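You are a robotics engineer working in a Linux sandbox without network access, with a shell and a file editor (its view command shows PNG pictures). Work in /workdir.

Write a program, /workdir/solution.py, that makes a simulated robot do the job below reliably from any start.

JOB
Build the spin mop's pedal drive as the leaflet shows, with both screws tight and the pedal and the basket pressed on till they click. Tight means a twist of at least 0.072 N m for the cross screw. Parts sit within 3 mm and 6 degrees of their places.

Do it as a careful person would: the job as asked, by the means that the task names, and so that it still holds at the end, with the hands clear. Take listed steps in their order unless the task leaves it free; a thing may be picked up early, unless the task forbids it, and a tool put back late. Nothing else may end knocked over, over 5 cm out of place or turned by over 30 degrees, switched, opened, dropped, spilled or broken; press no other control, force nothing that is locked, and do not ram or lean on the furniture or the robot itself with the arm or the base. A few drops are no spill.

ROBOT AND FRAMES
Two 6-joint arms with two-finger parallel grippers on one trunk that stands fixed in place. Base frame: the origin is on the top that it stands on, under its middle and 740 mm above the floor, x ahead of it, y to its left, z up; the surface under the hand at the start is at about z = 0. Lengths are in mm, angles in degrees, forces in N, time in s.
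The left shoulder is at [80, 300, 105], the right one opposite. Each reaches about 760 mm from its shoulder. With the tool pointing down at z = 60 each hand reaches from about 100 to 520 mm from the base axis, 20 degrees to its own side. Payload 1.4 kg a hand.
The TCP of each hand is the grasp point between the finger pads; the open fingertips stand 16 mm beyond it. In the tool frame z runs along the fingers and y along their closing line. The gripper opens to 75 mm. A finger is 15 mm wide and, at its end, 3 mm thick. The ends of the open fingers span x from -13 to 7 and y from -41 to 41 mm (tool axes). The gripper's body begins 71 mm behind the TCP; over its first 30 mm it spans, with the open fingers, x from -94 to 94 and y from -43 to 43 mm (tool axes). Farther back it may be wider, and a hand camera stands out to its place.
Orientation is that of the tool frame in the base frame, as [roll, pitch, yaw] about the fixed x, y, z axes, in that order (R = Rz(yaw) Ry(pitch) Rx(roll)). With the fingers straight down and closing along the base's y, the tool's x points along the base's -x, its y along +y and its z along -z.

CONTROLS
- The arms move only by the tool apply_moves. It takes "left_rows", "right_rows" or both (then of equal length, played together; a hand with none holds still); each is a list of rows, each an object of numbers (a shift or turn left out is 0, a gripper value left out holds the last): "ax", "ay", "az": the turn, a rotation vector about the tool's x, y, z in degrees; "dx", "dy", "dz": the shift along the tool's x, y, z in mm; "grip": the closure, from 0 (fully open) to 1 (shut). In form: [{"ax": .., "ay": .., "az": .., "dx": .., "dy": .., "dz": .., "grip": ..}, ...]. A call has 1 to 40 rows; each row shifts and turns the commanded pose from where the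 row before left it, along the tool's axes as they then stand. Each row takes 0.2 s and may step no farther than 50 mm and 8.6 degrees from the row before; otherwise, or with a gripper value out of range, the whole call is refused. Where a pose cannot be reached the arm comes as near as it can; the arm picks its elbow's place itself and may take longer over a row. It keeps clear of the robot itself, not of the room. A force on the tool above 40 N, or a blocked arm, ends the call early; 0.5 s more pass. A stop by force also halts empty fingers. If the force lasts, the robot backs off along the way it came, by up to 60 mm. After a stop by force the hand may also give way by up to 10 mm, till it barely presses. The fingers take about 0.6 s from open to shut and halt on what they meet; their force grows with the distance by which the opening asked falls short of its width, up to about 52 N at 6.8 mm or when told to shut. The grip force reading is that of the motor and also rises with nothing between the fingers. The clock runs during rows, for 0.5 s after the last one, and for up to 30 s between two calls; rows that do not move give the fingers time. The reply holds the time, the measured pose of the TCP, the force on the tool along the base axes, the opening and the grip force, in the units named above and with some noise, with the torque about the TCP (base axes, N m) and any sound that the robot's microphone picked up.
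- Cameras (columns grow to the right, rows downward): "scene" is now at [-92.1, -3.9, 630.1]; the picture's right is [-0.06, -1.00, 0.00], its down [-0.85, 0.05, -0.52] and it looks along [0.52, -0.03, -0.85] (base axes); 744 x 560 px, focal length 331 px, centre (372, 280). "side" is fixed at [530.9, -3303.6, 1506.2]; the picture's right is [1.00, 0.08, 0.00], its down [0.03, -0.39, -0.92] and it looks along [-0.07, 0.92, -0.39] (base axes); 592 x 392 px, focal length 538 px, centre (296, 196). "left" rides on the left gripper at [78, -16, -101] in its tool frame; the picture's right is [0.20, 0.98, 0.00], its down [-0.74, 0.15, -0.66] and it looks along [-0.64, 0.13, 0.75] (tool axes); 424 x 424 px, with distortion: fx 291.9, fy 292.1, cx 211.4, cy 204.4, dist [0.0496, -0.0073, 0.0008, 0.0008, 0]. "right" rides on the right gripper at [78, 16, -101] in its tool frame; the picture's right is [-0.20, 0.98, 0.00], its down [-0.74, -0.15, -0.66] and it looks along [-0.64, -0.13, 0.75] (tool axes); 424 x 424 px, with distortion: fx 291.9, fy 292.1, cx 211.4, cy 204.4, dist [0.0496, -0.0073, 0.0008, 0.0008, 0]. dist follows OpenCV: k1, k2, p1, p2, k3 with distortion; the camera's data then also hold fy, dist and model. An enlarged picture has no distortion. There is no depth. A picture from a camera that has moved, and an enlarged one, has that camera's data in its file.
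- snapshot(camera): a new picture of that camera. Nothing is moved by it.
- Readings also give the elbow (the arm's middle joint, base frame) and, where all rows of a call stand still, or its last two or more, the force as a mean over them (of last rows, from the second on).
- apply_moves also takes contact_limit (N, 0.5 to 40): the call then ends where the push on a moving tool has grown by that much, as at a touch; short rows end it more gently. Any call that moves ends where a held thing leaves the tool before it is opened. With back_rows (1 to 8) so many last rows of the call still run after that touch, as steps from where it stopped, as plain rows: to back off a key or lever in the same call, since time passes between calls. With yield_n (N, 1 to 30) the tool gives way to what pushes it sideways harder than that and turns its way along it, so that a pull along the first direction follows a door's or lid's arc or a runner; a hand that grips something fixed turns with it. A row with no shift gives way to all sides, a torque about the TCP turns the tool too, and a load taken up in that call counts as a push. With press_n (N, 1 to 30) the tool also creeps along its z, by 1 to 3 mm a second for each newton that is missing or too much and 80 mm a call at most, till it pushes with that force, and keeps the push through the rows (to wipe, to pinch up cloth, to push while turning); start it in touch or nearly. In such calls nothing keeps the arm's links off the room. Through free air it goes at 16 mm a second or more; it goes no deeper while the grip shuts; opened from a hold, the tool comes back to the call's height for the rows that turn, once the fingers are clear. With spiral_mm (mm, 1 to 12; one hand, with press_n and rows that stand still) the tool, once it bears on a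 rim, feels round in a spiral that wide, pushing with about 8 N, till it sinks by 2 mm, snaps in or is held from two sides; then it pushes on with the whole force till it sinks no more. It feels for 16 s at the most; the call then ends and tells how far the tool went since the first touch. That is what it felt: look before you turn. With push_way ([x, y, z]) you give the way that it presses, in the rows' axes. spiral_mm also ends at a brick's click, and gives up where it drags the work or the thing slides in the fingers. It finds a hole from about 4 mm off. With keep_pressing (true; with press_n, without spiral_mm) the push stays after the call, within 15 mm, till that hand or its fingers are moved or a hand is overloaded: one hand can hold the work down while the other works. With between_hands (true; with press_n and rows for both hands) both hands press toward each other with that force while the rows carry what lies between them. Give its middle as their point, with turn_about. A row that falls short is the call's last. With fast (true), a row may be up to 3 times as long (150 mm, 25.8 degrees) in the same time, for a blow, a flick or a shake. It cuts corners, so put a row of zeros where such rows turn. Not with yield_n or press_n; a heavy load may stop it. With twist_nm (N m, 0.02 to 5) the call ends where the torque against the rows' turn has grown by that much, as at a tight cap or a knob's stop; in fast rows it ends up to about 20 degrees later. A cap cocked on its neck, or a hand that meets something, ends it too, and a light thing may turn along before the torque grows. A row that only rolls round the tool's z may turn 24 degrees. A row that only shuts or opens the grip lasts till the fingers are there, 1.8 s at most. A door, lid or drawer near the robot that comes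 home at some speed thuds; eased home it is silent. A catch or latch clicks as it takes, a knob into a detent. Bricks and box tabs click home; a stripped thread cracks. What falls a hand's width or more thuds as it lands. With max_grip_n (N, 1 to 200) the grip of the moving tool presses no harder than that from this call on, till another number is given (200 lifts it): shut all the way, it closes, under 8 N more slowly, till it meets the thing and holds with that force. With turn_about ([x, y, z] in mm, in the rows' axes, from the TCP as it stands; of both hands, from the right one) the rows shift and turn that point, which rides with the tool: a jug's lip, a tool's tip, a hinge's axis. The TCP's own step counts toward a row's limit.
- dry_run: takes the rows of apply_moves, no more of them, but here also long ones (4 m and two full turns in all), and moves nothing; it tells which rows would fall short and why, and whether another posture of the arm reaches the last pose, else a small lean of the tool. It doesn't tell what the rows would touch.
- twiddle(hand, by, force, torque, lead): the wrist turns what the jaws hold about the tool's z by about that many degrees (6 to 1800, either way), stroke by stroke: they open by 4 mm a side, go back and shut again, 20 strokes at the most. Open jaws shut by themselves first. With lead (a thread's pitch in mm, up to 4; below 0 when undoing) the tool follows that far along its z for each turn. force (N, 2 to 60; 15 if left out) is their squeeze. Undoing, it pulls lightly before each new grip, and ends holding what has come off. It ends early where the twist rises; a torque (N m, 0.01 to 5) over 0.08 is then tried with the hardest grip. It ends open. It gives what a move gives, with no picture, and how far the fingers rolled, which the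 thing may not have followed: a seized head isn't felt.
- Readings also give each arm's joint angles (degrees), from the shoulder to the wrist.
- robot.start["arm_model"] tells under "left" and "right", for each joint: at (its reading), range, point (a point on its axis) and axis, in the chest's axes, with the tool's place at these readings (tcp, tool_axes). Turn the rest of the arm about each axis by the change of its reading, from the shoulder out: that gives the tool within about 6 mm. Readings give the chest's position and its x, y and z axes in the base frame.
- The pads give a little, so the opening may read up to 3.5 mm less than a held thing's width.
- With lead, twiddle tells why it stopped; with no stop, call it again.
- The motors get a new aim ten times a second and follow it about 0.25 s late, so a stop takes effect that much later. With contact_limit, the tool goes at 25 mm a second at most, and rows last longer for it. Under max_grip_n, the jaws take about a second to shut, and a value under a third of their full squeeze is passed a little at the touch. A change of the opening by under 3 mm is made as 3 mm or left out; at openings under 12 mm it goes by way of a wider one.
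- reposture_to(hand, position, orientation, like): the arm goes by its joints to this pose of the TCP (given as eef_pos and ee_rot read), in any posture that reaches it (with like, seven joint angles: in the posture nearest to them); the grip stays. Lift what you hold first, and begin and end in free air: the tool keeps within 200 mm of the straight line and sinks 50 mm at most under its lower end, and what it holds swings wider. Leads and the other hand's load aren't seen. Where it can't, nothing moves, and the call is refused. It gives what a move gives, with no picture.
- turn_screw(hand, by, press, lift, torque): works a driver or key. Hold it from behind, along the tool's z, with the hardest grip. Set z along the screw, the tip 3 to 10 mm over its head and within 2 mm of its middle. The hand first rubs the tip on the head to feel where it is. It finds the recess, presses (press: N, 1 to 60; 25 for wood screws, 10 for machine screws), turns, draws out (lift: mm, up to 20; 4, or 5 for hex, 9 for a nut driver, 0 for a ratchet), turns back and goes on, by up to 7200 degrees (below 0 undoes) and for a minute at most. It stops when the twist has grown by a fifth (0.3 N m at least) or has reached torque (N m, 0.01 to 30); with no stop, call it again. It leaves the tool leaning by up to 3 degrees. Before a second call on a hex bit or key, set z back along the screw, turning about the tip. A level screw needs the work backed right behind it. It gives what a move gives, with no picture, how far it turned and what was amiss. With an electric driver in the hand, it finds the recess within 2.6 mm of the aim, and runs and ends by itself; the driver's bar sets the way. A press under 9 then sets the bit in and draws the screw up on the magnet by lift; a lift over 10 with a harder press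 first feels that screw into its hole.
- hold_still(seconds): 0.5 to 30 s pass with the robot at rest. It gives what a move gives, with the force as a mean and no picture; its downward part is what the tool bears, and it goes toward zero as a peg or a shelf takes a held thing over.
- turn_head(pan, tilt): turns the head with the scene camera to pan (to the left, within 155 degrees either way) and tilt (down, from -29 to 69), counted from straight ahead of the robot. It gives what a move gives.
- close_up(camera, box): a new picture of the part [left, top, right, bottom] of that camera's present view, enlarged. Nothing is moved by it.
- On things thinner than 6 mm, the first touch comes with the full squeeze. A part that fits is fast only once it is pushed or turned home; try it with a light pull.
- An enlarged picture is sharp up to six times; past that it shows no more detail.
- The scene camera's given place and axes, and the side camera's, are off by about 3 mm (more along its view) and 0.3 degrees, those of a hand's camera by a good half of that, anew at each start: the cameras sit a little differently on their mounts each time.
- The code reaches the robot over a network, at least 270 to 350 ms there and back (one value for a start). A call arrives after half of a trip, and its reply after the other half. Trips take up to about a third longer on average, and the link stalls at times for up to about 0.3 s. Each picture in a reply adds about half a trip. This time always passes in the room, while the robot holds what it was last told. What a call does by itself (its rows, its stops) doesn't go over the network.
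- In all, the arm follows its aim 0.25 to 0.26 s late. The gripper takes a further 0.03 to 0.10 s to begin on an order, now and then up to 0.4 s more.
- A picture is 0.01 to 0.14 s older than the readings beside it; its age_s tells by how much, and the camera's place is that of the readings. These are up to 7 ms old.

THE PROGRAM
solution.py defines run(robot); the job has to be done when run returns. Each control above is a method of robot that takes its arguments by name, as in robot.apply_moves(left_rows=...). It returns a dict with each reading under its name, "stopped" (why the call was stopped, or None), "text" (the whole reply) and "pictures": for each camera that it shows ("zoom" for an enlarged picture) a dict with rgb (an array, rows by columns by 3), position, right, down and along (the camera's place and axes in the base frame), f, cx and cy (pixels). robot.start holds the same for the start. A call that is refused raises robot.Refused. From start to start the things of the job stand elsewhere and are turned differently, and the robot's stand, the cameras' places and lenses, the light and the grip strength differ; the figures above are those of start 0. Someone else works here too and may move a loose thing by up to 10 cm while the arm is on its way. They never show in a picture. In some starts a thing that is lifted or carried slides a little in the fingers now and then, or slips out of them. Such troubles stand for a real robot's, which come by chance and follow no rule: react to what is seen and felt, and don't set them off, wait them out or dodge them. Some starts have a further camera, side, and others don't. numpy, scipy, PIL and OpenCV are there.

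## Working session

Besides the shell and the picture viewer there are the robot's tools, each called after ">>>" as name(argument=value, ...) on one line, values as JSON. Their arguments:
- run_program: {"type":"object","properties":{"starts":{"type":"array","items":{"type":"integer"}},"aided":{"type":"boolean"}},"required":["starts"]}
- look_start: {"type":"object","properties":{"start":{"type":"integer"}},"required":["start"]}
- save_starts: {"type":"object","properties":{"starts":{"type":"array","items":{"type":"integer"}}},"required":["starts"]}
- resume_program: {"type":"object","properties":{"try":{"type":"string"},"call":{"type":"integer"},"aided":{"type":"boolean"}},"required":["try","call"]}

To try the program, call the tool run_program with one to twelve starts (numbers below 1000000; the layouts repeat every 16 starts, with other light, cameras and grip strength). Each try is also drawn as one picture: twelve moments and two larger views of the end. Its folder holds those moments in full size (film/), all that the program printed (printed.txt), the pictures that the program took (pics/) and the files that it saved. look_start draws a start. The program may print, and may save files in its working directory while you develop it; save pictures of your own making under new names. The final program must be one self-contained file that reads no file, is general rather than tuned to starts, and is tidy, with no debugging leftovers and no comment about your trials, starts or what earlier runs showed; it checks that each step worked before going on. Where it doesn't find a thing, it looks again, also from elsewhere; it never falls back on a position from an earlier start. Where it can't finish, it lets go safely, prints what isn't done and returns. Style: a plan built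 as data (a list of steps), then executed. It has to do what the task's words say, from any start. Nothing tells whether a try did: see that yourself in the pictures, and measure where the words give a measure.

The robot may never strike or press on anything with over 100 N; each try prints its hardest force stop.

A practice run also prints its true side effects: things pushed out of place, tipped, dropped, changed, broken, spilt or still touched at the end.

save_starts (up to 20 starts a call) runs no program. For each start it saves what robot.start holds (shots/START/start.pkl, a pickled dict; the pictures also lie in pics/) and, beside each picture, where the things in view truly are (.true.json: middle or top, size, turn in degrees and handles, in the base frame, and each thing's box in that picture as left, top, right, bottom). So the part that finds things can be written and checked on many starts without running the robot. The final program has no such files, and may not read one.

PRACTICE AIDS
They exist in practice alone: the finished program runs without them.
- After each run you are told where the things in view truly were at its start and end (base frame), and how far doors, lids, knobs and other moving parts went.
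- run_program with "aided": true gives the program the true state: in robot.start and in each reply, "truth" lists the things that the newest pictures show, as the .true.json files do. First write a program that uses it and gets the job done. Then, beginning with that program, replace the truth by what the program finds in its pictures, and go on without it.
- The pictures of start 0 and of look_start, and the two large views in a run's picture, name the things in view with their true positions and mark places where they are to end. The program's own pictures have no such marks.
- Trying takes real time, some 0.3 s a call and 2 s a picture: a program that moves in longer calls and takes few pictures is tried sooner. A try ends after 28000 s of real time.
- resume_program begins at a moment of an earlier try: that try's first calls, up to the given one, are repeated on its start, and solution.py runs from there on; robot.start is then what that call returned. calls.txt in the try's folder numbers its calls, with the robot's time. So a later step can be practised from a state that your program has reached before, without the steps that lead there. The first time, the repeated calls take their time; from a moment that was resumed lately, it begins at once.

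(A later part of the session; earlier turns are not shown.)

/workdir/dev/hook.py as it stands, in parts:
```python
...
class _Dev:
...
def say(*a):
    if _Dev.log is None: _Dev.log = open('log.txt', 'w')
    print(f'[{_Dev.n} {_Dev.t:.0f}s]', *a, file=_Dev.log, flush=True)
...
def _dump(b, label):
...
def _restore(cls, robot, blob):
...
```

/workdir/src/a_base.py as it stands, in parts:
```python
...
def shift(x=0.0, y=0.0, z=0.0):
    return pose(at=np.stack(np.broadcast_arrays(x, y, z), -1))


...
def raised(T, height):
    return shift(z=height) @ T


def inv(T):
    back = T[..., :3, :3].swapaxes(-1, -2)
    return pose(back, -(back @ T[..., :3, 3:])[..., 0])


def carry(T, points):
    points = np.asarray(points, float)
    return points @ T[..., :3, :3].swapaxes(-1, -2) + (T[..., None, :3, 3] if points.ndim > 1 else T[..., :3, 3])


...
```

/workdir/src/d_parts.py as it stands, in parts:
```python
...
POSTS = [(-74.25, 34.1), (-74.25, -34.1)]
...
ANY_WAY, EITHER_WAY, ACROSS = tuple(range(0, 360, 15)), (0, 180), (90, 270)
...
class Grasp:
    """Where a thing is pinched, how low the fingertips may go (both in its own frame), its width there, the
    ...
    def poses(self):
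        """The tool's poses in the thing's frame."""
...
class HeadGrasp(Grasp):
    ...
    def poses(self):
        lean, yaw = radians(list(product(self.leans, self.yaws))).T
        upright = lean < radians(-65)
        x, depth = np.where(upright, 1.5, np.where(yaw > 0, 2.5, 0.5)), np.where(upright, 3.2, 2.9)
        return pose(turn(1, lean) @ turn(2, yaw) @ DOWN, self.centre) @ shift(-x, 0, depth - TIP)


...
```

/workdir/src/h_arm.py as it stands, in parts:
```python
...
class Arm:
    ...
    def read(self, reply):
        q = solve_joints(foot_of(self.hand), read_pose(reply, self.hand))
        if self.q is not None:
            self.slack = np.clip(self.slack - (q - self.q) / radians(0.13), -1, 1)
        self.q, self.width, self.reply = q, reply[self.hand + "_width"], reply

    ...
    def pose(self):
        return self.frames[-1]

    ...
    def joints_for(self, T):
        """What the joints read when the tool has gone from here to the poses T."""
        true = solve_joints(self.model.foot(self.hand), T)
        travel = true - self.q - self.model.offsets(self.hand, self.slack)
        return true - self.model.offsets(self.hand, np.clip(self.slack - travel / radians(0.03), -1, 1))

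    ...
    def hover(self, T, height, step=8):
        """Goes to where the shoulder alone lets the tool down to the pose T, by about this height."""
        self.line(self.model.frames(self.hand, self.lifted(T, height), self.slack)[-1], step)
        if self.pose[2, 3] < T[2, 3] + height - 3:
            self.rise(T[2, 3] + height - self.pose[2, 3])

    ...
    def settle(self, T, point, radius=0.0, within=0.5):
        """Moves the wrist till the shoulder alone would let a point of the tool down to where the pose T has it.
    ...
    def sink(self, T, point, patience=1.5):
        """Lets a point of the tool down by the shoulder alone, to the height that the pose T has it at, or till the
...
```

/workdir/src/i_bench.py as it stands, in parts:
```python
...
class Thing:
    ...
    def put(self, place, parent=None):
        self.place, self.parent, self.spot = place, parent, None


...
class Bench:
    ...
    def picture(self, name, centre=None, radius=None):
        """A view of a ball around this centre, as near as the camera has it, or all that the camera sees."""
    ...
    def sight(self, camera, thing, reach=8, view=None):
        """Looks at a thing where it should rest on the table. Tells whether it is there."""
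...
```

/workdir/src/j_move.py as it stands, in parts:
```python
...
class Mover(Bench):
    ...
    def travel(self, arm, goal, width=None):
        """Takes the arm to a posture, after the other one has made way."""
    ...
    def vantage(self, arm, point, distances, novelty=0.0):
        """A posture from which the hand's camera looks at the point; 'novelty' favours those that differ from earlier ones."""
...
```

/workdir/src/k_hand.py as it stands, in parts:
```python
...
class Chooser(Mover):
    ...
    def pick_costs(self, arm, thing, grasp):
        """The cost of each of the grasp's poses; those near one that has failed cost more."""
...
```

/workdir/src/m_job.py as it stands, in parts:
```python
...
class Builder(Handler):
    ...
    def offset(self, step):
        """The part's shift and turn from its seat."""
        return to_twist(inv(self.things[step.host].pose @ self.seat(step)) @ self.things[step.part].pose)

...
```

```bash
cd /workdir && cat src/m_job.py dev/m3.py dev/hook.py dev/build.py dev/lg.sh
```

```text
# ---------------------------------------------------------------- putting the drive together

@dataclass
class Step:
    """One line of the plan. A part's seat is given on its host, with the number of turns about z that suit it alike, the
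    height over it at which the part first meets something, the height from which it is let down, and the part it must fit to."""
    text: str
    action: object
    part: str
    host: str = "housing"
    seat: tuple = None
    turns: int = 1
    entry: float = 0.0
    lift: float = 0.0
    mate: str = None


class Builder(Handler):
    """Does the steps of the plan."""
    SEATED, NUDGES = doubt([1.5, 1.5, 0.2], [0.2, 0.2, 2]), ((0, 0), (0, 0), (0.9, 0), (-0.9, 0), (0, 0.9), (0, -0.9))

    def seats(self, step):
        """The poses on its host in which a part fits to its mate as that now lies."""
        at, phase = np.array(step.seat), 0.0
        mate = self.things.get(step.mate)
        if mate and mate.parent is self.things[step.host]:
            yaw = yaw_of(mate.place)
            phase = {"spindle": pi + pi / 12 - yaw * 22 / 12, "white gear": pi / 28 - (yaw - pi) * 10 / 28,
                     "basket": yaw + SQUARE_PHASE}.get(step.part, 0.0)
            if step.part == "spring":
                at[1] = (carry(mate.place, [0, 57, 0])[1] + INNER_WALL) / 2
            if step.part in ("pedal", "basket"):
                at[:2] = carry(mate.place, [*(PEG if step.part == "pedal" else (0, 0)), 0])[:2]
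        return shift(*at) @ spin(phase + np.linspace(0, 2 * pi, step.turns, endpoint=False))

    def seat(self, step):
        """That seat which is turned most like the part."""
        seats, now = self.seats(step), inv(self.things[step.host].pose) @ self.things[step.part].pose
        return seats[np.argmin(np.abs(wrap(yaw_of(seats) - yaw_of(now))))]

    def offset(self, step):
        """The part's shift and turn from its seat."""
        return to_twist(inv(self.things[step.host].pose @ self.seat(step)) @ self.things[step.part].pose)

    # ------------------------------------------------------------ the work's place

    def site_costs(self, sites, plan):
        """Roughly how awkward the plan would be with the housing at these poses."""
        total = np.zeros(len(sites))
        for step in (step for step in plan if step.seat):
            thing, seats = self.things[step.part], self.seats(step)
            goals = sites[:, None] @ seats[::max(1, len(seats) // 4)]
            upright = shift(*step.seat) @ spin(np.arange(6) * pi / 3) @ pose(DOWN, [0, 0, 45 if step.host == "cover" else 20])
            turning = np.min([np.sort(awkward(arm, sites[:, None] @ upright, raised(sites[:, None] @ upright, 25)))[:, :3].mean(1)
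                              for arm in self.arms.values()], axis=0)
            costs = [np.minimum(turning, 10) + 6]
            for arm in self.arms.values() if thing.place is not None else ():
                picks = self.pick_costs(arm, thing, thing.kind.grasps[0])
                few = np.argsort(picks)[:10]
                tools = goals[:, :, None] @ thing.kind.grasps[0].poses[few]
                costs.append((picks[few] + awkward(arm, tools, raised(tools, step.lift))).min((1, 2)))
            total += np.min(costs, axis=0) + (np.minimum(turning, 50) if step.part[:5] in ("screw", "pedal", "baske") else 0)
        return total

    def draw_near(self, step, plan):
        """Sets the housing where the hands can work on it from straight above."""
        housing = self.things["housing"]
        sites, room = self.free_spots(housing, 12)
        some = self.dice.permutation(len(sites))[:900]
        costs = self.site_costs(np.r_[[housing.pose], sites[some]], plan) + np.r_[-4, np.exp(3 - room[some] / 12)]
        order = np.argsort(costs)
        say('sites', len(sites), 'stay', costs[0], 'best', costs[order[:3]], [(sites[some[k - 1]][:2, 3].round().tolist(), round(degrees(yaw_of(sites[some[k - 1]])))) for k in order[:1]])
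        for k in order[:30]:
            if k == 0:
                return
            hold = self.choose_hold(housing, sites[some[k - 1]][None], 40, housing.kind.grasps[0])
            if hold.cost < 12:
                self.pick(housing, hold)
                return self.lay_down(hold.arm, hold.goal)

    # ------------------------------------------------------------ putting parts in

    def inspect(self, thing, starts, spread):
        """Looks at a part on the assembly, from where the working hand is or else from better places."""
        arm = self.arms[self.working]
        for again in range(3):
            local = carry(inv(self.camera(arm.hand)), thing.middle)
            if again or norm(local) > 260 or norm(local[:2]) > 0.6 * local[2]:
                self.travel(arm, self.vantage(arm, thing.middle, (160, 210), novelty=2.0 * again))
            self.see(arm, thing.root, 6)
            view = self.picture(arm.hand, thing.middle, thing.kind.shape.radius + 8)
            if self.sight_rider(view, thing, thing.parent.pose @ starts, 3, spread):
                return True
        return False

    def inspect_mate(self, step):
        mate = self.things[step.mate]
        turns = radians(np.arange(-45, 45, 6) if step.part == "basket" else np.zeros(1))
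        if not self.inspect(mate, mate.place @ spin(turns), self.SEATED):
            raise Trouble(f"the {mate.name} cannot be made out")

    def over(self, arm, step, height, nudge=(0, 0)):
        """The tool's pose that has the load so high over its seat."""
        return raised(self.things[step.host].pose @ shift(*nudge) @ self.seat(step), height) @ inv(arm.load.place)

    def bring(self, step, grasp=None):
        """Fetches the part and holds it over its seat. Gives the arm."""
        thing, host = self.things[step.part], self.things[step.host]
        if step.mate:
            self.inspect_mate(step)
        hold = self.fetch(thing, host.pose @ self.seats(step), step.lift, grasp or thing.kind.grasps[0])
        arm = hold.arm
        seat = inv(host.pose) @ hold.goal
        self.travel(arm, self.peephole(arm, host.root, raised(hold.goal, step.lift) @ inv(thing.place)))
        self.see_load(arm)
        self.see(arm, host.root, 8)
        if norm(thing.pose[:2, 3] - hold.goal[:2, 3]) > 20:
            arm.line(raised(host.pose @ seat, step.lift) @ inv(thing.place))
        say(step.part, arm.hand, 'tilt', degrees(lean_of(arm.pose @ pose(DOWN))), 'q', degrees(arm.q).round())
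        return arm

    def line_up(self, arm, step, height, nudge=(0, 0)):
        """Brings the load to where the shoulder alone lets it down to this height over its seat."""
        arm.hover(self.over(arm, step, height, nudge), 6)
        self.see(arm, self.things[step.host].root, 4)
        arm.settle(self.over(arm, step, height, nudge), arm.load.place[:3, 3], arm.load.kind.shape.radius)
        say('lined up', height, rel(self, step))

    def sink_to(self, arm, step, height):
        """Lets the load down towards this height over its seat, and gives the height at which it stays."""
        stays = height + arm.sink(self.over(arm, step, height), arm.load.place[:3, 3])
        say('sunk', height, rel(self, step), arm.force)
        return stays

    def thread_on(self, arm, step, depth):
        """Lets the load down till it is that deep past its first contact, trying anew while it catches on something."""
        for nudge in self.NUDGES:
            self.line_up(arm, step, step.entry, nudge)
            if self.sink_to(arm, step, step.entry - depth - 3) < step.entry - depth:
                return
            arm.rise(8)
            self.see_load(arm)
        raise Trouble(f"the {step.part} does not go into its place")

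    def confirm(self, step, play=(2.5, 2.5)):
        """Checks that the part lies on its seat."""
        thing, released = self.things[step.part], self.things[step.part].place
        seen = self.inspect(thing, np.array([self.seat(step)]), self.SEATED)
        say('confirm', seen, rel(self, step))
        if not seen or (np.abs(self.offset(step)[:2]) > play).any():
            thing.place = released
            raise Trouble(f"the {step.part} does not lie on its seat")

    def lay_bar(self, step, plan):
        """Lets the bar into its channel and slides it to the front stop, which leaves room for the spring."""
        arm = self.bring(step)
        self.thread_on(arm, step, 2.5)
        arm.line(self.over(arm, step, 0.2, (0, -4.5)), 1.5, free=False)
        self.let_go(arm, self.things["housing"])
        self.confirm(step, (2.5, 6))

    def lay_spring(self, step, plan):
        """Lays the spring behind the bar. One that can only be taken by its ends is let fall the last few mm."""
        spring, housing = self.things["spring"], self.things["housing"]
        across, endwise = spring.kind.grasps
        if self.choose_hold(spring, housing.pose @ self.seats(step), step.lift, across).cost > 25:
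            step = replace(step, seat=np.add(step.seat, [0, 0, 4]), entry=step.entry - 4)
            across = endwise
        arm = self.bring(step, across)
        self.thread_on(arm, step, step.entry - 2)
        self.let_go(arm, housing)
        self.confirm(plan[0], (2.5, 4))

    def jiggle(self, arm, step, pivot, angles, home):
        """Lets the threaded load down, turning it to and fro about its pivot (by degrees) till it is as low as 'home'."""
        height = self.sink_to(arm, step, -3)
        for angle in radians(angles):
            if height < home:
                break
            about = pose(at=carry(arm.load.pose, pivot))
            arm.line(raised(about @ spin(angle) @ inv(about) @ arm.pose, -2.5), 12, free=False)
            height = self.sink_to(arm, step, -3)

    def mount_gear(self, step, plan):
        """Threads a gear on its pin, and turns it while its teeth stand on those of its neighbours."""
        arm = self.bring(step)
        self.thread_on(arm, step, 3)
        arm.line(self.over(arm, step, 6), 2.5, free=False)
        self.jiggle(arm, step, np.zeros(3), [7, -14, 25, -36, 45, -50], 3)
        self.let_go(arm, self.things["housing"])
        self.confirm(step)

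    def close_cover(self, step, plan):
        """Lets the cover down over the spindle and its collars over the posts."""
        arm = self.bring(step)
        self.thread_on(arm, step, 3)
        arm.line(self.over(arm, step, 7), 2.5, free=False)
        _dump(self, '6 cover low')
        self.jiggle(arm, step, (PINS["spindle"], AXLE_Y, 0), [1.5, -3, 4, -5, 6, -7], 1.5)
        self.let_go(arm, self.things["housing"])
        self.confirm_cover(step)

    def confirm_cover(self, step):
        """From now on it is the cover that shows where the assembly is; the housing must be seen right under it."""
        cover, housing = self.things["cover"], self.things["housing"]
        cover.kind.lie = shift(*step.seat)
        cover.put(levelled(cover.pose) @ cover.kind.lie)
        housing.put(inv(cover.kind.lie), cover)
        arm = self.arms[self.working]
        self.travel(arm, self.vantage(arm, carry(housing.pose, [-50, -40, 10]), (200, 260)))
        view = self.picture(arm.hand, housing.middle, 120)
        fits = [self.fitted(view, thing, [thing.pose], 5, doubt(2, 2)) for thing in (housing, cover)]
        say('cover on housing', to_twist(inv(fits[0].pose) @ fits[1].pose) * [1, 1, 1, 57.3, 57.3, 57.3])
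        self.see(arm, cover, 6)

    def drop_screw(self, step, plan):
        """Stands a screw in its hole."""
        arm = self.bring(step)
        self.thread_on(arm, step, 2)
        self.let_go(arm, self.things["cover"])
        self.confirm(step)

    def press_on(self, step, plan):
        """Sets a part on its peg and presses ever harder till it clicks."""
        arm = self.bring(step)
        thing = arm.load
        self.thread_on(arm, step, 2)
        _dump(self, step.part + ' on')
        point = thing.pose[:3, 3]
        posture = arm.q - np.eye(6)[1] * self.offset(step)[2] / arm.levers(point)[2, 1]
        for force in range(5, 36, 5):
            arm.push(posture, thing.pose[:3, 3], -force * UP)
            say('press', force, rel(self, step), arm.force, 'lag', degrees(arm.q - arm.aim), 'tau', arm.force @ arm.levers(thing.pose[:3, 3]) / 1000)
        self.see_load(arm)
        self.let_go(arm, self.things["housing"])
        self.confirm(step)


PLAN = [
    Step("set the housing down within easy reach", Builder.draw_near, "housing"),
    Step("lay the toothed bar in its channel", Builder.lay_bar, "bar", seat=(CHANNEL_X, -42, 4.7), entry=7.5, lift=33),
    Step("lay the spring behind the bar", Builder.lay_spring, "spring", seat=(-52.5, 28, 10.7), turns=2, entry=8, lift=35, mate="bar"),
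    Step("put the yellow gear on the middle pin", Builder.mount_gear, "yellow gear",
         seat=(PINS["yellow gear"], AXLE_Y, 4.8), turns=24, entry=27, lift=48),
    Step("put the red spindle on the end pin", Builder.mount_gear, "spindle",
         seat=(PINS["spindle"], AXLE_Y, 4.8), turns=12, entry=22, lift=48, mate="yellow gear"),
    Step("put the white gear on the first pin", Builder.mount_gear, "white gear",
         seat=(PINS["white gear"], AXLE_Y, 4.8), turns=28, entry=27, lift=48, mate="yellow gear"),
    Step("put the cover on", Builder.close_cover, "cover", seat=(0, 0, 12.9), entry=33, lift=72),
    Step("stand the first screw in its hole", Builder.drop_screw, "screw 1", "cover", (*POSTS[0], 17.1), turns=36, entry=8, lift=33),
    Step("stand the second screw in its hole", Builder.drop_screw, "screw 2", "cover", (*POSTS[1], 17.1), turns=36, entry=8, lift=33),
    Step("press the pedal on till it clicks", Builder.press_on, "pedal", seat=(-50.1, -86, 14.25), turns=2, entry=9, lift=36, mate="bar"),
    Step("press the basket on till it clicks", Builder.press_on, "basket",
         seat=(PINS["spindle"], AXLE_Y, 50.8), turns=4, entry=18, lift=38, mate="spindle"),
]
def rel(b,step):
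    x=b.offset(step); return np.r_[x[:3],degrees(x[3:])].round(1)
def run(robot):
    first=0
    if _BLOB: b=_restore(Builder,robot,_BLOB); first=int(_LABEL.split()[0])
    else: b=Builder(robot); b.take_stock([b.things[s.part] for s in PLAN]); [b.acquaint(a) for a in b.arms.values()]
    for k,step in list(enumerate(PLAN))[first:]:
        _dump(b,f'{k} {step.part}')
        if b.things[step.part].place is None: b.take_stock([b.things[step.part]])
        step.action(b,step,PLAN[k:])
    _dump(b,'end')
# ---------------------------------------------------------------- DEV HOOK
import pickle as _pk, time as _time, base64 as _b64, zlib as _zl, traceback as _tb
np.set_printoptions(precision=2, suppress=True, linewidth=200)
class _Dev:
    n = 0; t = 0; fits = []; calls = []; states = {}; log = None; truth = []; pics = {}; reads = {}
def say(*a):
    if _Dev.log is None: _Dev.log = open('log.txt', 'w')
    print(f'[{_Dev.n} {_Dev.t:.0f}s]', *a, file=_Dev.log, flush=True)
class _Spy:
    def __init__(s, robot): s._r, s.start, s.Refused = robot, robot.start, robot.Refused
    def __getattr__(s, name):
        def call(**k):
            r = getattr(s._r, name)(**k); _Dev.n += 1; _Dev.t = r.get('t', _Dev.t)
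            if name != 'close_up':
                _Dev.calls.append((_Dev.n, name, {a: b for a, b in k.items() if 'rows' not in a}, {a: b for a, b in r.items() if a not in ('pictures', 'truth')}))
                odd = {a: b for a, b in r.items() if b and a not in ('t', 'text', 'pictures', 'truth') and not a.startswith(('left_', 'right_', 'chest', 'head')) and 'allow a turn' not in a}
                if odd: say('  reply', name, odd)
            else:
                r['pictures']['zoom']['n'] = _Dev.n; _Dev.pics[_Dev.n] = cv2.imencode('.jpg', r['pictures']['zoom']['rgb'], [cv2.IMWRITE_JPEG_QUALITY, 93, cv2.IMWRITE_JPEG_SAMPLING_FACTOR, cv2.IMWRITE_JPEG_SAMPLING_FACTOR_444])[1]
                if 'truth' in r: _Dev.truth.append((_Dev.n, r['truth']))
                _Dev.reads[_Dev.n] = dict({a: b for a, b in r.items() if a not in ('pictures', 'truth')}, cam={a: b for a, b in r['pictures']['zoom'].items() if a != 'rgb'})
            return r
        return call
_view_init = View.__init__
def _vi(self, picture, *a, **k):
    _view_init(self, picture, *a, **k); self.n = picture.get('n', -1)
View.__init__ = _vi
_fitted = Bench.fitted
def _f(self, view, thing, starts, reach, spread, *a, **k):
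    f = _fitted(self, view, thing, starts, reach, spread, *a, **k)
    if view.size[0] < 800:
        arm = self.arms.get(view.camera)
        _Dev.fits.append(dict(n=view.n, name=thing.name, cam=view.camera, f=view.f, centre=view.centre, pose=view.pose, white=view.white, covers=[c.astype(np.float32) for c in view.covers],
            starts=np.array(starts), reach=reach, spread=spread, found=f.pose, merit=(f.outline, f.edges, f.share), held=isinstance(thing.parent, Arm),
            axes=thing.parent.pose[:3, :3] if thing.parent else np.eye(3), others=[(t.name, t.pose) for t in self.known(thing)], hand=arm and (arm.width, arm.pose)))
        c = thing.kind.shape.centre; d = carry(f.pose, c) - carry(starts[0], c); r = degrees(Rotation.from_matrix(f.pose[:3, :3] @ starts[0][:3, :3].T).as_rotvec())
        if isinstance(thing.parent, Arm): d, r = d @ thing.parent.pose[:3, :3], r @ thing.parent.pose[:3, :3]
        if view.camera != 'scene' or f.merit > .55: say(f'  fit {view.camera} {thing.name}{" (held)" if isinstance(thing.parent, Arm) else ""} {f.outline:.2f}/{f.edges:.2f} sh{f.share:.2f} d', d.round(1), 'r', r.round(1))
    return f
Bench.fitted = _f
_send = Arm.send
def _s(self, aims, *a, **k):
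    ok = _send(self, aims, *a, **k); _Dev.calls[-1][2].update(hand=self.hand, aim=aims[-1], q=self.q, rows=len(aims), tool=self.pose); return ok
Arm.send = _s
def _dump(b, label):
    key = lambda p: None if p is None else ('arm', p.hand) if isinstance(p, Arm) else ('thing', p.name)
    plain = lambda o, *skip: {k: v for k, v in vars(o).items() if k not in skip}
    _Dev.states[label] = _pk.dumps(dict(n=_Dev.n, model=plain(b.model, 'sightings'), sightings=[vars(s) for s in b.model.sightings], clutter=np.packbits(b.clutter.taken),
        arms={h: dict(plain(a, 'robot', 'model', 'load', 'reply', 'grasp'), load=a.load and a.load.name, grasp=a.grasp and (a.grasp.width,)) for h, a in b.arms.items()},
        things={k: dict(plain(t, 'kind', 'parent'), parent=key(t.parent), lie=t.kind.lie) for k, t in b.things.items()},
        lenses={k: dict(f=v.f, cx=v.centre[0] + .5, cy=v.centre[1] + .5, size=v.size, white=v.white) for k, v in b.lenses.items()},
        rest=plain(b, 'robot', 'model', 'clutter', 'arms', 'things', 'lenses')))
    say('=== STATE', label)
def _restore(cls, robot, blob):
    S = _pk.loads(blob); b = cls.__new__(cls); b.robot = robot; _Dev.n = S['n']
    b.model = Calibration.__new__(Calibration); vars(b.model).update(S['model']); b.model.sightings = [Sighting(**s) for s in S['sightings']]
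    b.clutter = Clutter(); b.clutter.taken = np.unpackbits(S['clutter'])[:b.clutter.taken.size].reshape(Clutter.SIZE) > 0
    b.clutter.apart = cv2.distanceTransform((~b.clutter.taken).astype(np.uint8), cv2.DIST_L2, 5).clip(0, 250) * Clutter.CELL
    b.lenses = {k: View(dict(v, rgb=np.zeros((*v['size'][::-1], 3), np.uint8)), np.eye(4), v['white']) for k, v in S['lenses'].items()}
    table = kinds(); b.things = {k: Thing(k, table[k.rstrip(' 12')]) for k in S['things']}; b.arms = {}
    for h, a in S['arms'].items():
        arm = b.arms[h] = Arm(robot, h, b.model); vars(arm).update(a); arm.load = b.things.get(a['load']); arm.grasp = a.get('grasp') and Grasp(None, 0, a['grasp'][0], ())
    for k, t in S['things'].items():
        vars(b.things[k]).update(t); b.things[k].kind.lie = t.get('lie', b.things[k].kind.lie); p = t['parent']; b.things[k].parent = p and (b.arms if p[0] == 'arm' else b.things)[p[1]]
    vars(b).update(S['rest']); return b
def _save():
    _pk.dump(dict(fits=_Dev.fits, calls=_Dev.calls, states=_Dev.states, truth=_Dev.truth, pics=_Dev.pics, reads=_Dev.reads), open('log.pkl', 'wb'))
def _guard(f):
    def run(robot):
        t0 = _time.process_time()
        try: f(_Spy(robot))
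        except Exception: say(_tb.format_exc()); print(_tb.format_exc().strip().split(chr(10))[-1])
        say('cpu', _time.process_time() - t0); _save()
    return run
"""build.py [dev main file] [try state-label]   (no args: the final program)"""
import sys,glob,pickle,base64,zlib
src='\n\n'.join(open(f).read().strip('\n')+'\n' for f in sorted(glob.glob('/workdir/src/[a-z]_*.py')))
if len(sys.argv)>1:
    src+='\n\n'+open('/workdir/dev/hook.py').read()+'\n_BLOB = None\n'
    if len(sys.argv)>2:
        blob=pickle.load(open(f'/workdir/runs/{sys.argv[2]}/log.pkl','rb'))['states'][sys.argv[3]]
        src+=f"_LABEL = {sys.argv[3]!r}\n_BLOB = _zl.decompress(_b64.b64decode({base64.b64encode(zlib.compress(blob))!r}))\n"
        print('resume at call',pickle.loads(blob)['n'])
    src+=open('/workdir/dev/'+sys.argv[1]).read()+'\nrun = _guard(run)\n'
compile(src,'solution.py','exec'); open('/workdir/solution.py','w').write(src)
#!/bin/bash
# lg.sh run from to [all]: log lines between call numbers
awk -F'[][]' -v a=${2:-0} -v b=${3:-99999} '/^\[/{split($2,x," "); n=x[1]} n>=a && n<=b' /workdir/runs/$1/log.txt | { if [ -z "$4" ]; then grep -v "  fit "; else cat; fi; } | grep -v '^  File\|^    \|^$' | sed -E 's/([0-9]\.[0-9]{2})[0-9]+/\1/g; s/  +/ /g' | cut -c1-200
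```

```bash
cd /workdir && cat src/b_kin.py src/f_body.py; cat dev/m6.py; cat dev/sub.py; cat dev/lib.py
```

```text
# ---------------------------------------------------------------- the arms' kinematics
# Joints: base yaw, shoulder, elbow, wrist pitch, wrist swing, roll. All zero: upper arm up, forearm level, tool down.

SIDES = {"left": 1, "right": -1}
DOWN = np.diag([-1.0, 1.0, -1.0])
UPPER_ARM, FOREARM, WRIST_DROP = 264.0, np.array([245.0, 0.0, 60.0]), 74.0
WRIST_TO_TCP = np.array([-44.0, 0.0, -166.3])
LINKS = np.array([[0, 0, 105], [20, 0, 0], [0, 0, UPPER_ARM], FOREARM, [0, 0, -WRIST_DROP], [0, 0, 0]])
AXES = (2, 1, 1, 1, 0, 2)
LOWEST, HIGHEST = radians([-148, -88, -88, -178, -88, -118]), radians([148, 118, 85, -2, 88, 118])


def foot_of(hand):
    return shift(60, 300 * SIDES[hand])


def chain(foot, q):
    """The frames of the six joints and of the tool, for one posture or an array of them."""
    frames = [foot]
    for j in range(6):
        frames.append(frames[-1] @ pose(turn(AXES[j], q[..., j]), LINKS[j]))
    return frames[1:] + [frames[-1] @ pose(DOWN, WRIST_TO_TCP)]


def solve_joints(foot, tool):
    """The elbow-up posture for tool poses; not a number where they are too far away."""
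    local = inv(foot) @ tool
    R = local[..., :3, :3] @ DOWN
    wrist = local[..., :3, 3] - R @ WRIST_TO_TCP - LINKS[0]
    yaw = np.arctan2(wrist[..., 1], wrist[..., 0])
    M = turn(2, -yaw) @ R
    pitch = np.arctan2(M[..., 0, 2], M[..., 2, 2])
    out = np.hypot(wrist[..., 0], wrist[..., 1]) - LINKS[1, 0] + WRIST_DROP * sin(pitch)
    up = wrist[..., 2] + WRIST_DROP * cos(pitch)
    span = np.hypot(out, up)
    with np.errstate(invalid="ignore"):
        shoulder = np.arctan2(out, up) - np.arccos((UPPER_ARM ** 2 + span ** 2 - FOREARM @ FOREARM) / (2 * UPPER_ARM * span))
    elbow = wrap(np.arctan2(out - UPPER_ARM * sin(shoulder), up - UPPER_ARM * cos(shoulder))
                 - np.arctan2(FOREARM[0], FOREARM[2]) - shoulder)
    return np.stack([yaw, shoulder, elbow, pitch - shoulder - elbow, -np.arcsin(M[..., 1, 2].clip(-1, 1)),
                     np.arctan2(M[..., 1, 0], M[..., 1, 1])], -1)


def leeway(q):
    """How far postures stay from the joints' ends and from a stretched elbow; below zero where they cannot be had."""
    margins = np.concatenate([q - LOWEST, HIGHEST - q, q[..., 2:3] + radians(66)], -1)
    return np.nan_to_num(margins.min(-1), nan=-1.0)


def read_pose(reply, hand):
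    return pose(Rotation.from_euler("xyz", reply[hand + "_ee_rot"], degrees=True).as_matrix(), reply[hand + "_eef_pos"])


def picture_pose(picture):
    u, _, v = np.linalg.svd(np.array([picture["right"], picture["down"], picture["along"]], float).T)
    return pose(u @ v, picture["position"])


# ---------------------------------------------------------------- the robot's body

FINGER = np.array([[14.9, -3.5, 3.0], [-14.1, -35.5, 7.7], [-61.0, -80.0, 28.0]])  # tool z, x of the slanted edge, thickness
STRAIGHT_EDGE, FINGERS_SEEM_NEARER = 6.5, 1.4
FOLDED = radians([0, -35, 25, -25, 0, 0])
MAST = [Solid(rect(-25, 25, -25, 25), rect(-190, -140, -25, 25), 0, 560, edged=False), slab(-50, 42, -45, 45, 25)]
ARM_BASE = [post(48, 110), slab(-42, 42, -104, 104, 6)]
KEEP_OUT = [Solid(ring(0, 0, 46, 8), ring(-120, 0, 42, 8), 0, 600, edged=False)] + MAST[1:] + [
    solid for y in (300, -300) for solid in (post(60, 165, 60, y), slab(18, 102, y - 104, y + 104, 6))]


def fingers(width, sections=2):
    """The fingers' shape in the tool's frame."""
    solids = []
    for side, k in product((1, -1), range(sections)):
        outer, inner = (rect(far, STRAIGHT_EDGE, *sorted([side * width / 2, side * (width / 2 + thick)])) for _, far, thick in FINGER[k:k + 2])
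        solids.append(Solid(inner, outer, FINGER[k + 1, 0], FINGER[k, 0]))
    return Shape(solids, "black", 0.6)


def gripper_balls(hand, width):
    """Balls that fill the gripper, in the tool's frame: x, y, z, radius and the room that each should have."""
    balls = []
    for z in (14.4, 11, 7, 2, -4, -11, -20, -32, -46):
        far, r = np.interp(-z, -FINGER[:, 0], FINGER[:, 1]), np.interp(-z, -FINGER[:, 0], FINGER[:, 2]) / 2
        xs = np.linspace(far + r, STRAIGHT_EDGE - r, 2 + int((STRAIGHT_EDGE - far - 2 * r) / (2.2 * r + 2)))
        balls += [(x, side * (width / 2 + r), z, r, 1.5 + r / 2) for x in xs for side in (1, -1)]
    balls += [(x, y, -85, 17, 8) for x in (-78, -52, -26, -2) for y in (-36, -12, 12, 36)]
    balls += [(-44, 0, -125, 38, 12), (-44, 0, -165, 42, 15), (78, -16 * SIDES[hand], -101, 20, 8)]
    return np.array(balls + [(x, -10 * SIDES[hand], -120, 14, 8) for x in (20, 50)])


def arm_balls(frames):
    """Balls that fill an arm from its shoulder to its wrist, for the frames that 'chain' gives."""
    steps = np.linspace(0, 1, 6)[:, None]
    links = steps * LINKS[2], FOREARM - (1 - steps) * [205, 0, 0], [[55, 0, -30], [55, 0, -80]]
    centres = np.concatenate([carry(frame, points) for frame, points in zip(frames[1:4], links)], -2)
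    return centres, np.array([50, 40, 36, 36, 42, 55, 48, 38, 34, 34, 38, 46, 42, 42.0])


def arm_outlines(frames, hand, width):
    """Clouds of points whose hulls cover what the arm hides in a picture."""
    star = unit(np.array([v for v in product((-1, 0, 1), repeat=3) if any(v)], float))
    centres, radii = arm_balls(frames)
    balls = gripper_balls(hand, width)
    centres, radii = np.r_[centres, carry(frames[-1], balls[:, :3])], np.r_[radii, balls[:, 3]] + 10
    last = len(centres) - 1
    groups = [[k, k + 1] for k in range(11)] + [range(14, last - 4), [11, 12, 13, last - 4, last - 3], [last - 2, last - 1, last]]
    clouds = [(centres[group, None] + radii[group, None, None] * star).reshape(-1, 3) for group in map(list, groups)]
    return clouds + [carry(foot_of(hand), solid.corners) for solid in ARM_BASE]


class Obstacles:
    """What a hand keeps clear of: the table, convex solids, the balls of the other arm and clutter of unknown shape."""

    def __init__(self, placed, balls, clutter):
        planes = [np.resize(np.c_[s.normals, -s.offsets], (10, 4)) @ inv(T) for solids, T in placed for s in solids]
        self.planes, self.balls, self.clutter = np.array(planes, np.float32), balls, clutter

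    def room(self, points, radii, over_table=True):
        """The free distance around each ball."""
        spots = points.reshape(-1, 3).astype(np.float32)
        low, high = spots.min(0), spots.max(0)
        least = (self.planes[..., :3] * np.where(self.planes[..., :3] > 0, low, high)).sum(2) + self.planes[..., 3]
        free = np.minimum(spots[:, 2] if over_table else 80, self.clutter.distance(spots))
        for planes in self.planes[least.max(1) < 80]:
            free = np.minimum(free, (planes[:, :3] @ spots.T + planes[:, 3:]).max(0))
        for centre, radius in zip(*self.balls):
            if norm(centre - centre.clip(low, high)) < radius + 80:
                free = np.minimum(free, norm(spots - centre, axis=1) - radius)
        return free.reshape(points.shape[:-1]) - radii


class Clutter:
    """A map of the places where something other than bare table or a known thing was seen."""
    CELL, CORNER, SIZE, HEIGHT = 4.0, np.array([-200.0, -900.0]), (300, 450), 33.0

    def __init__(self):
        self.taken = np.zeros(self.SIZE, bool)
        self.apart = np.full(self.SIZE, 1e3, np.float32)
        self.cells = np.dstack([np.dstack(np.indices(self.SIZE)) * self.CELL + self.CORNER, np.full(self.SIZE, 10.0)])

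    def update(self, view, strange, known):
        pixels = view.project(self.cells)
        seen = view.shows(pixels) & (sample(known, pixels) == 0)
        self.taken = np.where(seen, sample(strange, pixels) > 0, self.taken)
        self.apart = cv2.distanceTransform((~self.taken).astype(np.uint8), cv2.DIST_L2, 5).clip(0, 250) * self.CELL

    def distance(self, points):
        i, j = ((points[:, :2] - self.CORNER) / self.CELL).round().clip(0, np.array(self.SIZE) - 1).astype(int).T
        aside, above = self.apart[i, j] - self.CELL, points[:, 2] - self.HEIGHT
        return np.where((aside > 0) & (above > 0), np.hypot(aside, above), np.maximum(aside, above))


def rel(b,t,T):
    x=to_twist(inv(T)@t.pose); return np.r_[x[:3],degrees(x[3:])].round(1)
def tru(b,cam='scene'):
    c=b.things['cover']; r=b.robot.close_up(camera=cam,box=[0,0,424,424] if cam!='scene' else [200,100,544,360])
    say('   truth',[(t['name'][:9],t['centre'],t['yaw'],t['tilt']) for t in r['truth'] if t['name'] in('cross screw','gear cover')])
def run(robot):
    b=_restore(Handler,robot,_BLOB); t=b.things['screw 1']; c=b.things['cover']; h=b.things['housing']
    c.kind.lie=shift(z=12.9)
    t.put(shift(*POSTS[0],17.1),c)
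    t.kind.grasp=g=Grasp((0,0,16),14.3,9.2,ANY_WAY,(0,))
    costs={a:b.pick_costs(a,t) for a in b.arms.values()}; 
    for a in costs: say(a.hand,costs[a].round(1))
    arm=b.arms['right']; grasp=g.poses[np.argmin(costs[arm])]; pinch=carry(inv(grasp),g.centre)
    b.travel(arm,arm.joints_for(raised(t.pose@grasp,30)),19); b.sight(arm.hand,c,8)
    arm.hover(t.pose@grasp,8); b.sight(arm.hand,c,4); arm.settle(t.pose@grasp,pinch)
    say(arm.sink(t.pose@grasp,pinch),'miss',carry(inv(t.pose@grasp)@arm.pose,pinch)-pinch,degrees(arm.q)); b.picture(arm.hand,t.middle,25)
    _dump(b,'at head')
    for k in range(4):
        r=robot.twiddle(hand=arm.hand,by=360,force=30,torque=0.1,lead=2); arm.read(r); arm.aim=None
        say(r['text'][r['text'].index('right_eef'):].replace('\n',' ')[:200]); tru(b,arm.hand); b.picture(arm.hand,t.middle,25)
    _dump(b,'turned')
def sub(p,*pairs):
    p='/workdir/'+(p if '/' in p else 'src/'+p); s=open(p).read()
    for a,b in zip(pairs[::2],pairs[1::2]):
        assert a in s,(p,a); s=s.replace(a,b)
    open(p,'w').write(s)

def between(p,a,b,new):
    p='/workdir/'+(p if '/' in p else 'src/'+p); s=open(p).read(); i=s.index(a); j=s.index(b,i) if b else len(s); open(p,'w').write(s[:i]+new+s[j:])
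import glob,pickle,time,sys
sys.path.insert(0,'/workdir/dev')
for _f in sorted(glob.glob('/workdir/src/[a-y]_*.py')): exec(compile(open(_f).read(),_f,'exec'))
from util import sheet, load
np.set_printoptions(precision=2,suppress=True,linewidth=170)
def overlay(view,items,others=(),scale=2):
    im=cv2.resize(view.raw,None,fx=scale,fy=scale,interpolation=cv2.INTER_CUBIC)
    for shape,T in items:
        e=Edges(view,shape,T,others,2500)
        if not len(e.points): continue
        at,_=e.drawn(inv(view.pose)@T)
        for a,o in zip(((at+.5)*scale-.5).round().astype(int),e.outline):
            cv2.circle(im,tuple(map(int,a)),1 if scale>1.5 else 0,(255,0,255) if o else (255,255,0),-1)
    return im
def bundle(build,x,step,items,pose_of,reach=(4,3,2.5,2.5,2.5,2.5)):
    """items: (view, others, key); pose_of(x,key) -> pose. Least squares on the distance to found edge points."""
    from scipy.spatial import cKDTree
    from scipy.optimize import least_squares
    x0=x.copy()
    for r in reach:
        S=build(x); obs=[]
        for v,o,key in items:
            T=pose_of(x,key); e=Edges(v,S,T,o,600); found,n,w=e.search(inv(v.pose)@T,r); obs.append((v,key,e.index,e.outward*(np.abs(S.marks[2][e.index,2])*(S.marks[4][e.index]==WIRE))[:,None],found,n,w,S.marks[0][e.index]))
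        base=S; w0=np.abs(S.marks[2][:,2]).max()
        def res(y):
            S=build(x+y*step,base); out=[]
            for v,key,idx,off,found,n,w,_ in obs:
                p=S.marks[0][idx]+off*np.abs(S.marks[2][:,2]).max()/w0
                out.append(((found-v.project(carry(pose_of(x+y*step,key),p)))*n).sum(1)*np.sqrt(w))
            return np.r_[np.concatenate(out),(x+y*step-x0)/step*.3]
        s=least_squares(res,np.zeros(len(x)),loss='cauchy',f_scale=.5,diff_step=None,jac=lambda y:np.array([(res(y+d*.02)-res(y))/.02 for d in np.eye(len(y))]).T,max_nfev=5); x=x+s.x*step
    return x
class Fake:
    """Serves saved scene tiles."""
    def __init__(s,n,k=0):
        s.L=load(f'009_start{n}'); s.start=dict(s.L['start']); s.use(k); s.truth=[]
        for t in s.L['truth']:
            if not any(u['name']==t['name'] and norm(np.subtract(u['centre'],t['centre']))<5 for u in s.truth): s.truth.append(t)
    def use(s,k):
        S=s.L['sets'][k]; T=S['tiles']; s.start.update(S['read']); s.p=T[0]
        s.big=np.vstack([np.hstack([t['rgb'] for t in T[3*j:3*j+3]]) for j in range(3)])
    def close_up(s,camera,box):
        z=744/(box[2]-box[0])/3; M=np.float32([[z,0,-3*box[0]*z+(z-1)/2],[0,z,-3*box[1]*z+(z-1)/2]])
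        src=s.big if z>=1 else cv2.GaussianBlur(s.big,(0,0),.35/z)
        return {'pictures':{'zoom':dict(s.p,rgb=cv2.warpAffine(src,M,(744,560),flags=cv2.INTER_CUBIC),f=s.p['f']*z,cx=(s.p['cx']-3*box[0])*z,cy=(s.p['cy']-3*box[1])*z)}}
exec(open('/workdir/dev/hook.py').read().split('_view_init = View')[0].split('class _Dev')[0])
def restore(run,label,cls=None):
    """Bench state of a try, with a dummy robot."""
    src=open('/workdir/dev/hook.py').read(); g=dict(globals()); exec(src[src.index('class _Dev'):src.index('def say')]+src[src.index('def _restore'):src.index('def _save')],g)
    class R: start=pickle.load(open('/workdir/shots/0/start.pkl','rb'))
    return g['_restore'](cls or globals().get('Builder',Mover),R,load(run)['states'][label])
```

```bash
cd /workdir && dev/lg.sh 027_start16 0 9999 | tail -32; cat dev/tr.py; cat dev/v.py; cat src/g_model.py
```

```text
[315 469s] cover direct 3.31 relay inf
[320 480s] settled after 1
[325 485s] pick short -2.19 miss [ 1. -0.75 1.77]
[326 487s] closed 15.6
[332 497s] cover left tilt 14.93 q [-52. 39. -40. -6. -16. -66.]
[340 515s] settled after 7
[340 515s] lined up 33 [-0.3 -0.1 36.3 -0.1 0.5 0. ]
[342 517s] sunk 27 [ 0.1 1.1 26.8 0.9 0.2 0.1] [-4.2 3.3 -1.5]
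[343 520s] === STATE 6 cover low
[349 526s] sunk -3 [-0.3 -0.1 0.6 0.9 -0.1 0. ] [-3.5 4.3 3.4]
[355 535s] cover on housing [ 1.55 -0.34 13.69 0.47 1.48 -0.87]
[356 535s] === STATE 7 screw 1
[356 535s] screw 1 direct 8.32 relay inf
[364 555s] settled after 2
[369 560s] pick short 3.06 miss [ 1.98 0.72 -3.18]
[370 561s] closed 7.6
[375 571s] screw 1 right tilt 41.65 q [ 29. -13. 37. -50. 31. 44.]
[381 584s] settled after 4
[381 584s] lined up 8 [ 0.7 -1.3 13. -0.5 -1.1 -0. ]
[386 589s] sunk 3 [ 0.2 0. 1.7 1.3 0. -0.1] [-1.4 0.2 0. ]
[388 591s] reply apply_moves {'stopped': 'stopped in row 1 (right hand): the force on the tool passed its limit at 40 N (the readings are from after the stop); the commanded pose is now the measured o
[389 592s] reply reposture_to {'stops so far': '1, the hardest at 40 N'}
[390 594s] reply apply_moves {'stops so far': '1, the hardest at 40 N'}
[391 596s] reply apply_moves {'stops so far': '1, the hardest at 40 N'}
[393 596s] confirm True [-1.5 -0.1 -0.1 0. 0. 2.4]
[393 596s] === STATE 8 screw 2
[393 596s] screw 2 direct 10.14 relay 16.01
[394 603s] reply apply_moves {'stops so far': '1, the hardest at 40 N'}
[396 605s] reply apply_moves {'right hand out of reach, approached as far as the arm can': "row 2 (row 2: the arm would meet the robot's body; short by 5.0 mm and 1.0 degrees)", 'stops so far': '1, th
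[396 605s] Traceback (most recent call last):
<run_path>.Trouble: the right arm was stopped: out of reach
[396 605s] cpu 48.38
"""tr.py run n1 n2.. : truth relative to the housing"""
from lib import *
L=load(sys.argv[1])
for a in sys.argv[2:]:
    T=[t for n,t in L['truth'] if n==int(a)]
    if not T: print(a,'none'); continue
    for t in T[0]: print(a,{k:v for k,v in t.items() if k not in('box',)})
"""v.py run n1 n2 ... : pictures with the last fit drawn (prefix r = raw)"""
from lib import *
from PIL import Image
K=kinds()
import functools
load=functools.cache(load)
def raw(run,n): return cv2.imdecode(load(run)['pics'][n],1) if 'pics' in load(run) else np.array(Image.open(f'/workdir/runs/{run}/pics/{mapped(run,n)}').convert('RGB'))
def mapped(run,n):
    cs=[int(l.split()[0]) for l in open(f'/workdir/runs/{run}/calls.txt') if 'close_up' in l]
    return sorted(f.split('/')[-1] for f in glob.glob(f'/workdir/runs/{run}/pics/*zoom.png'))[cs.index(n)]
def view_of(run,F):
    return View(dict(rgb=raw(run,F['n']),f=F['f'],cx=F['centre'][0]+.5,cy=F['centre'][1]+.5),F['pose'],F['white'],F['covers'],F['cam'])
def others_of(F):
    return [(K[n.rstrip(' 12')].shape,T) for n,T in F['others'] if norm(T[:3,3]-F['found'][:3,3])<200]+([(fingers(F['hand'][0]),F['hand'][1])] if F['hand'] else [])
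if __name__=='__main__':
    run=sys.argv[1]; L=load(run); ims=[]; args=sys.argv[2:]
    for a in args:
        n=min(L['pics'],key=lambda m:abs(m-int(a.lstrip('r'))-.1)); Fs={F['name']:F for F in L['fits'] if F['n']==n}
        if a[0]=='r' or not Fs: im=raw(run,n)
        else:
            for k,F in enumerate(Fs.values()):
                v=view_of(run,F)
                if k: v.raw=im
                im=overlay(v,[(K[F['name'].rstrip(' 12')].shape,F['found'])],others_of(F),1)
        ims.append(im if im.shape[1]<500 else cv2.resize(im,(563,424),interpolation=cv2.INTER_AREA)[:,70:494])
    sheet(ims,'a.png',min(3,len(ims)) if len(ims)!=4 else 2,1,args)
# ---------------------------------------------------------------- calibration

@dataclass
class Sighting:
    """A thing's pose in a camera's frame and its covariance, with the arm's joints and the side that their play was on.
    'spot' numbers the thing's place on the table; 'lie' is its pose in that place's frame."""
    camera: str
    q: np.ndarray
    slack: np.ndarray
    local: np.ndarray
    covariance: np.ndarray
    spot: int
    lie: np.ndarray


class Calibration:
    """The errors of both arms and of the cameras, estimated together with the places of the things seen at rest."""
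    OFFSETS, FOOT, MOUNT, PLAY = slice(0, 6), slice(6, 12), slice(12, 18), slice(18, 24)
    ARM_DOUBT = np.r_[radians([1.5, 3, 3, 3, 3, 3]), doubt(14, [0.5, 0.5, 0.1]), doubt(0.4, 0.2), radians([0.06] * 6)]
    ARM_GUESS = np.r_[np.zeros(18), radians([0.11, 0.02, 0.02, 0.02, 0.02, 0.02])]
    WOBBLE = doubt(0.45, 0.13)
    HOME = radians([0, 25, -13, -12, 0, 0])

    def __init__(self, start):
        self.head = picture_pose(start["pictures"]["scene"])
        self.mounts = {hand: inv(read_pose(start, hand)) @ picture_pose(start["pictures"][hand]) for hand in SIDES}
        self.guess = np.r_[self.ARM_GUESS, self.ARM_GUESS, np.zeros(6)]
        self.doubt = np.r_[self.ARM_DOUBT, self.ARM_DOUBT, doubt([3, 3, 5], 0.3)]
        self.x, self.sightings, self.eyes = self.guess.copy(), [], {hand: [] for hand in SIDES}

    def errors(self, hand, x=None):
        return (self.x if x is None else x)[0 if hand == "left" else 24:][:24]

    def foot(self, hand, x=None):
        return foot_of(hand) @ from_twist(self.errors(hand, x)[self.FOOT])

    def offsets(self, hand, slack, x=None):
        errors = self.errors(hand, x)
        return errors[self.OFFSETS] + errors[self.PLAY] * slack

    def frames(self, hand, q, slack=0, x=None):
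        return chain(self.foot(hand, x), q + self.offsets(hand, slack, x))

    def mount(self, hand, x=None):
        return from_twist(self.errors(hand, x)[self.MOUNT]) @ self.mounts[hand]

    def camera(self, name, q=None, slack=0, x=None):
        if name == "scene":
            return self.head @ from_twist((self.x if x is None else x)[48:54])
        return self.frames(name, q, slack, x)[-1] @ self.mount(name, x)

    def add_mount(self, hand, eye):
        """Takes in a measurement of where a hand's camera sits on its tool."""
        self.eyes[hand].append(eye)
        self.mounts[hand][:3, 3] = np.median(self.eyes[hand], axis=0)

    def new_spot(self, T, spread):
        """Opens a place on the table near the pose T, within so many mm, and gives its number."""
        place = [T[0, 3], T[1, 3], yaw_of(T)]
        self.x, self.guess = np.r_[self.x, place], np.r_[self.guess, place]
        self.doubt = np.r_[self.doubt, spread, spread, spread / 50]
        return (len(self.x) - 54) // 3 - 1

    def spot(self, number, x=None):
        return flat(*(self.x if x is None else x)[54:].reshape(-1, 3)[number].T)

    def add(self, sighting):
        """Takes the sighting in, and gives the thing's pose as the camera that saw it has it."""
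        self.sightings.append(sighting)
        self.solve()
        resting = self.spot(sighting.spot) @ sighting.lie
        seen = self.camera(sighting.camera, sighting.q, sighting.slack) @ sighting.local
        wobble = np.diag(self.WOBBLE ** 2)
        return resting @ from_twist(wobble @ np.linalg.solve(wobble + sighting.covariance, to_twist(inv(resting) @ seen)))

    def solve(self):
        groups = []
        for name in {s.camera for s in self.sightings}:
            own = [s for s in self.sightings if s.camera == name]
            wobble = np.diag(self.WOBBLE ** 2)
            groups.append((name, *(np.array([getattr(s, key) for s in own]) for key in ("q", "slack", "local", "spot", "lie")),
                           np.linalg.inv(np.linalg.cholesky([s.covariance + wobble for s in own]))))

        def misses(x):
            rows = [(weights @ to_twist(inv(self.spot(spots, x) @ lies) @ self.camera(name, q, slack, x) @ local)[..., None])[..., 0]
                    for name, q, slack, local, spots, lies, weights in groups]
            home = [(self.frames(hand, self.HOME, 0, x)[-1] - chain(foot_of(hand), self.HOME)[-1])[:3, 3] / 4 for hand in SIDES]
            return np.concatenate(rows + [np.concatenate(home)[None]])

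        for _ in range(6):
            miss = misses(self.x)
            J = np.stack([(misses(self.x + 1e-3 * nudge) - miss) * 1e3 for nudge in np.diag(self.doubt)], -1)
            prior, step = (self.x - self.guess) / self.doubt, np.zeros(len(self.x))
            for again in range(4):
                left = miss + J @ step
                weight = 1 / (1 + (left ** 2).mean(1) / 4) if again else np.ones(len(miss))
                A, b = (J * np.sqrt(weight)[:, None, None]).reshape(-1, len(step)), (miss * np.sqrt(weight)[:, None]).ravel()
                step = -np.linalg.solve(A.T @ A + np.eye(len(step)), A.T @ b + prior)
            self.x = self.x + step * self.doubt
            if np.abs(step[:54]).max() < 0.3:
                break
```

View /workdir/start0/pics/000_scene.png

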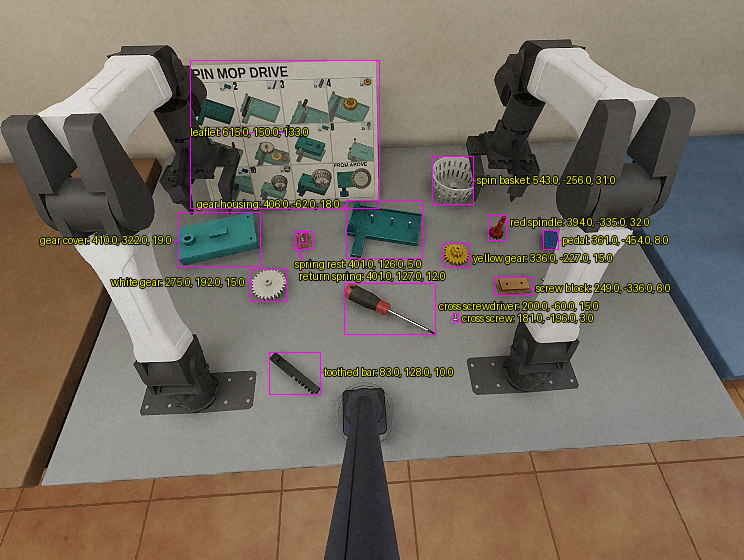

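```bash
cd /workdir && cat > dev/m6.py <<'EOF'
def rel(b,step):
    x=b.offset(step); return np.r_[x[:3],degrees(x[3:])].round(1)
def tru(b,cam):
    t=b.things['screw 1']; b.picture(cam,t.middle,30)
    say('   truth',[(t['name'][:9],t['centre'],t['yaw'],t['tilt']) for t in _Dev.truth[-1][1] if t['name'] in('cross screw','gear cover')])
def run(robot):
    b=_restore(Builder,robot,_BLOB); t=b.things['screw 1']; c=b.things['cover']; h=b.things['housing']
    arm=b.arms['right']; tru(b,'right'); say(_Dev.truth[-1][1])
    b.travel(arm,b.vantage(arm,c.middle,(210,260)),19); b.sight(arm.hand,c,30)
    t.put(shift(*POSTS[0],17.1),c)
    g=Grasp((0,0,16),14.3,9.2,ANY_WAY,(0,))
    costs={a:b.pick_costs(a,t,g) for a in b.arms.values()}; 
    for a in costs: say(a.hand,costs[a].round(1))
    arm=min(costs,key=lambda a:costs[a].min()); grasp=g.poses[np.argmin(costs[arm])]; pinch=carry(inv(grasp),g.centre)
    b.travel(arm,arm.joints_for(raised(t.pose@grasp,30)),19); b.sight(arm.hand,c,8)
    arm.hover(t.pose@grasp,8); b.sight(arm.hand,c,4); arm.settle(t.pose@grasp,pinch)
    say(arm.sink(t.pose@grasp,pinch),'miss',carry(inv(t.pose@grasp)@arm.pose,pinch)-pinch,degrees(arm.q)); tru(b,arm.hand)
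    _dump(b,'at head')
    for k in range(5):
        r=robot.twiddle(hand=arm.hand,by=360,force=30,torque=0.1,lead=2); arm.read(r); arm.aim=None
        say(r['text'].replace('\n',' | ')); tru(b,arm.hand); say('miss',carry(inv(t.pose@grasp)@arm.pose,pinch)-pinch,degrees(arm.q))
    _dump(b,'turned')
EOF
python dev/build.py m6.py 027_start16 '8 screw 2'
```

```text
resume at call 393
```

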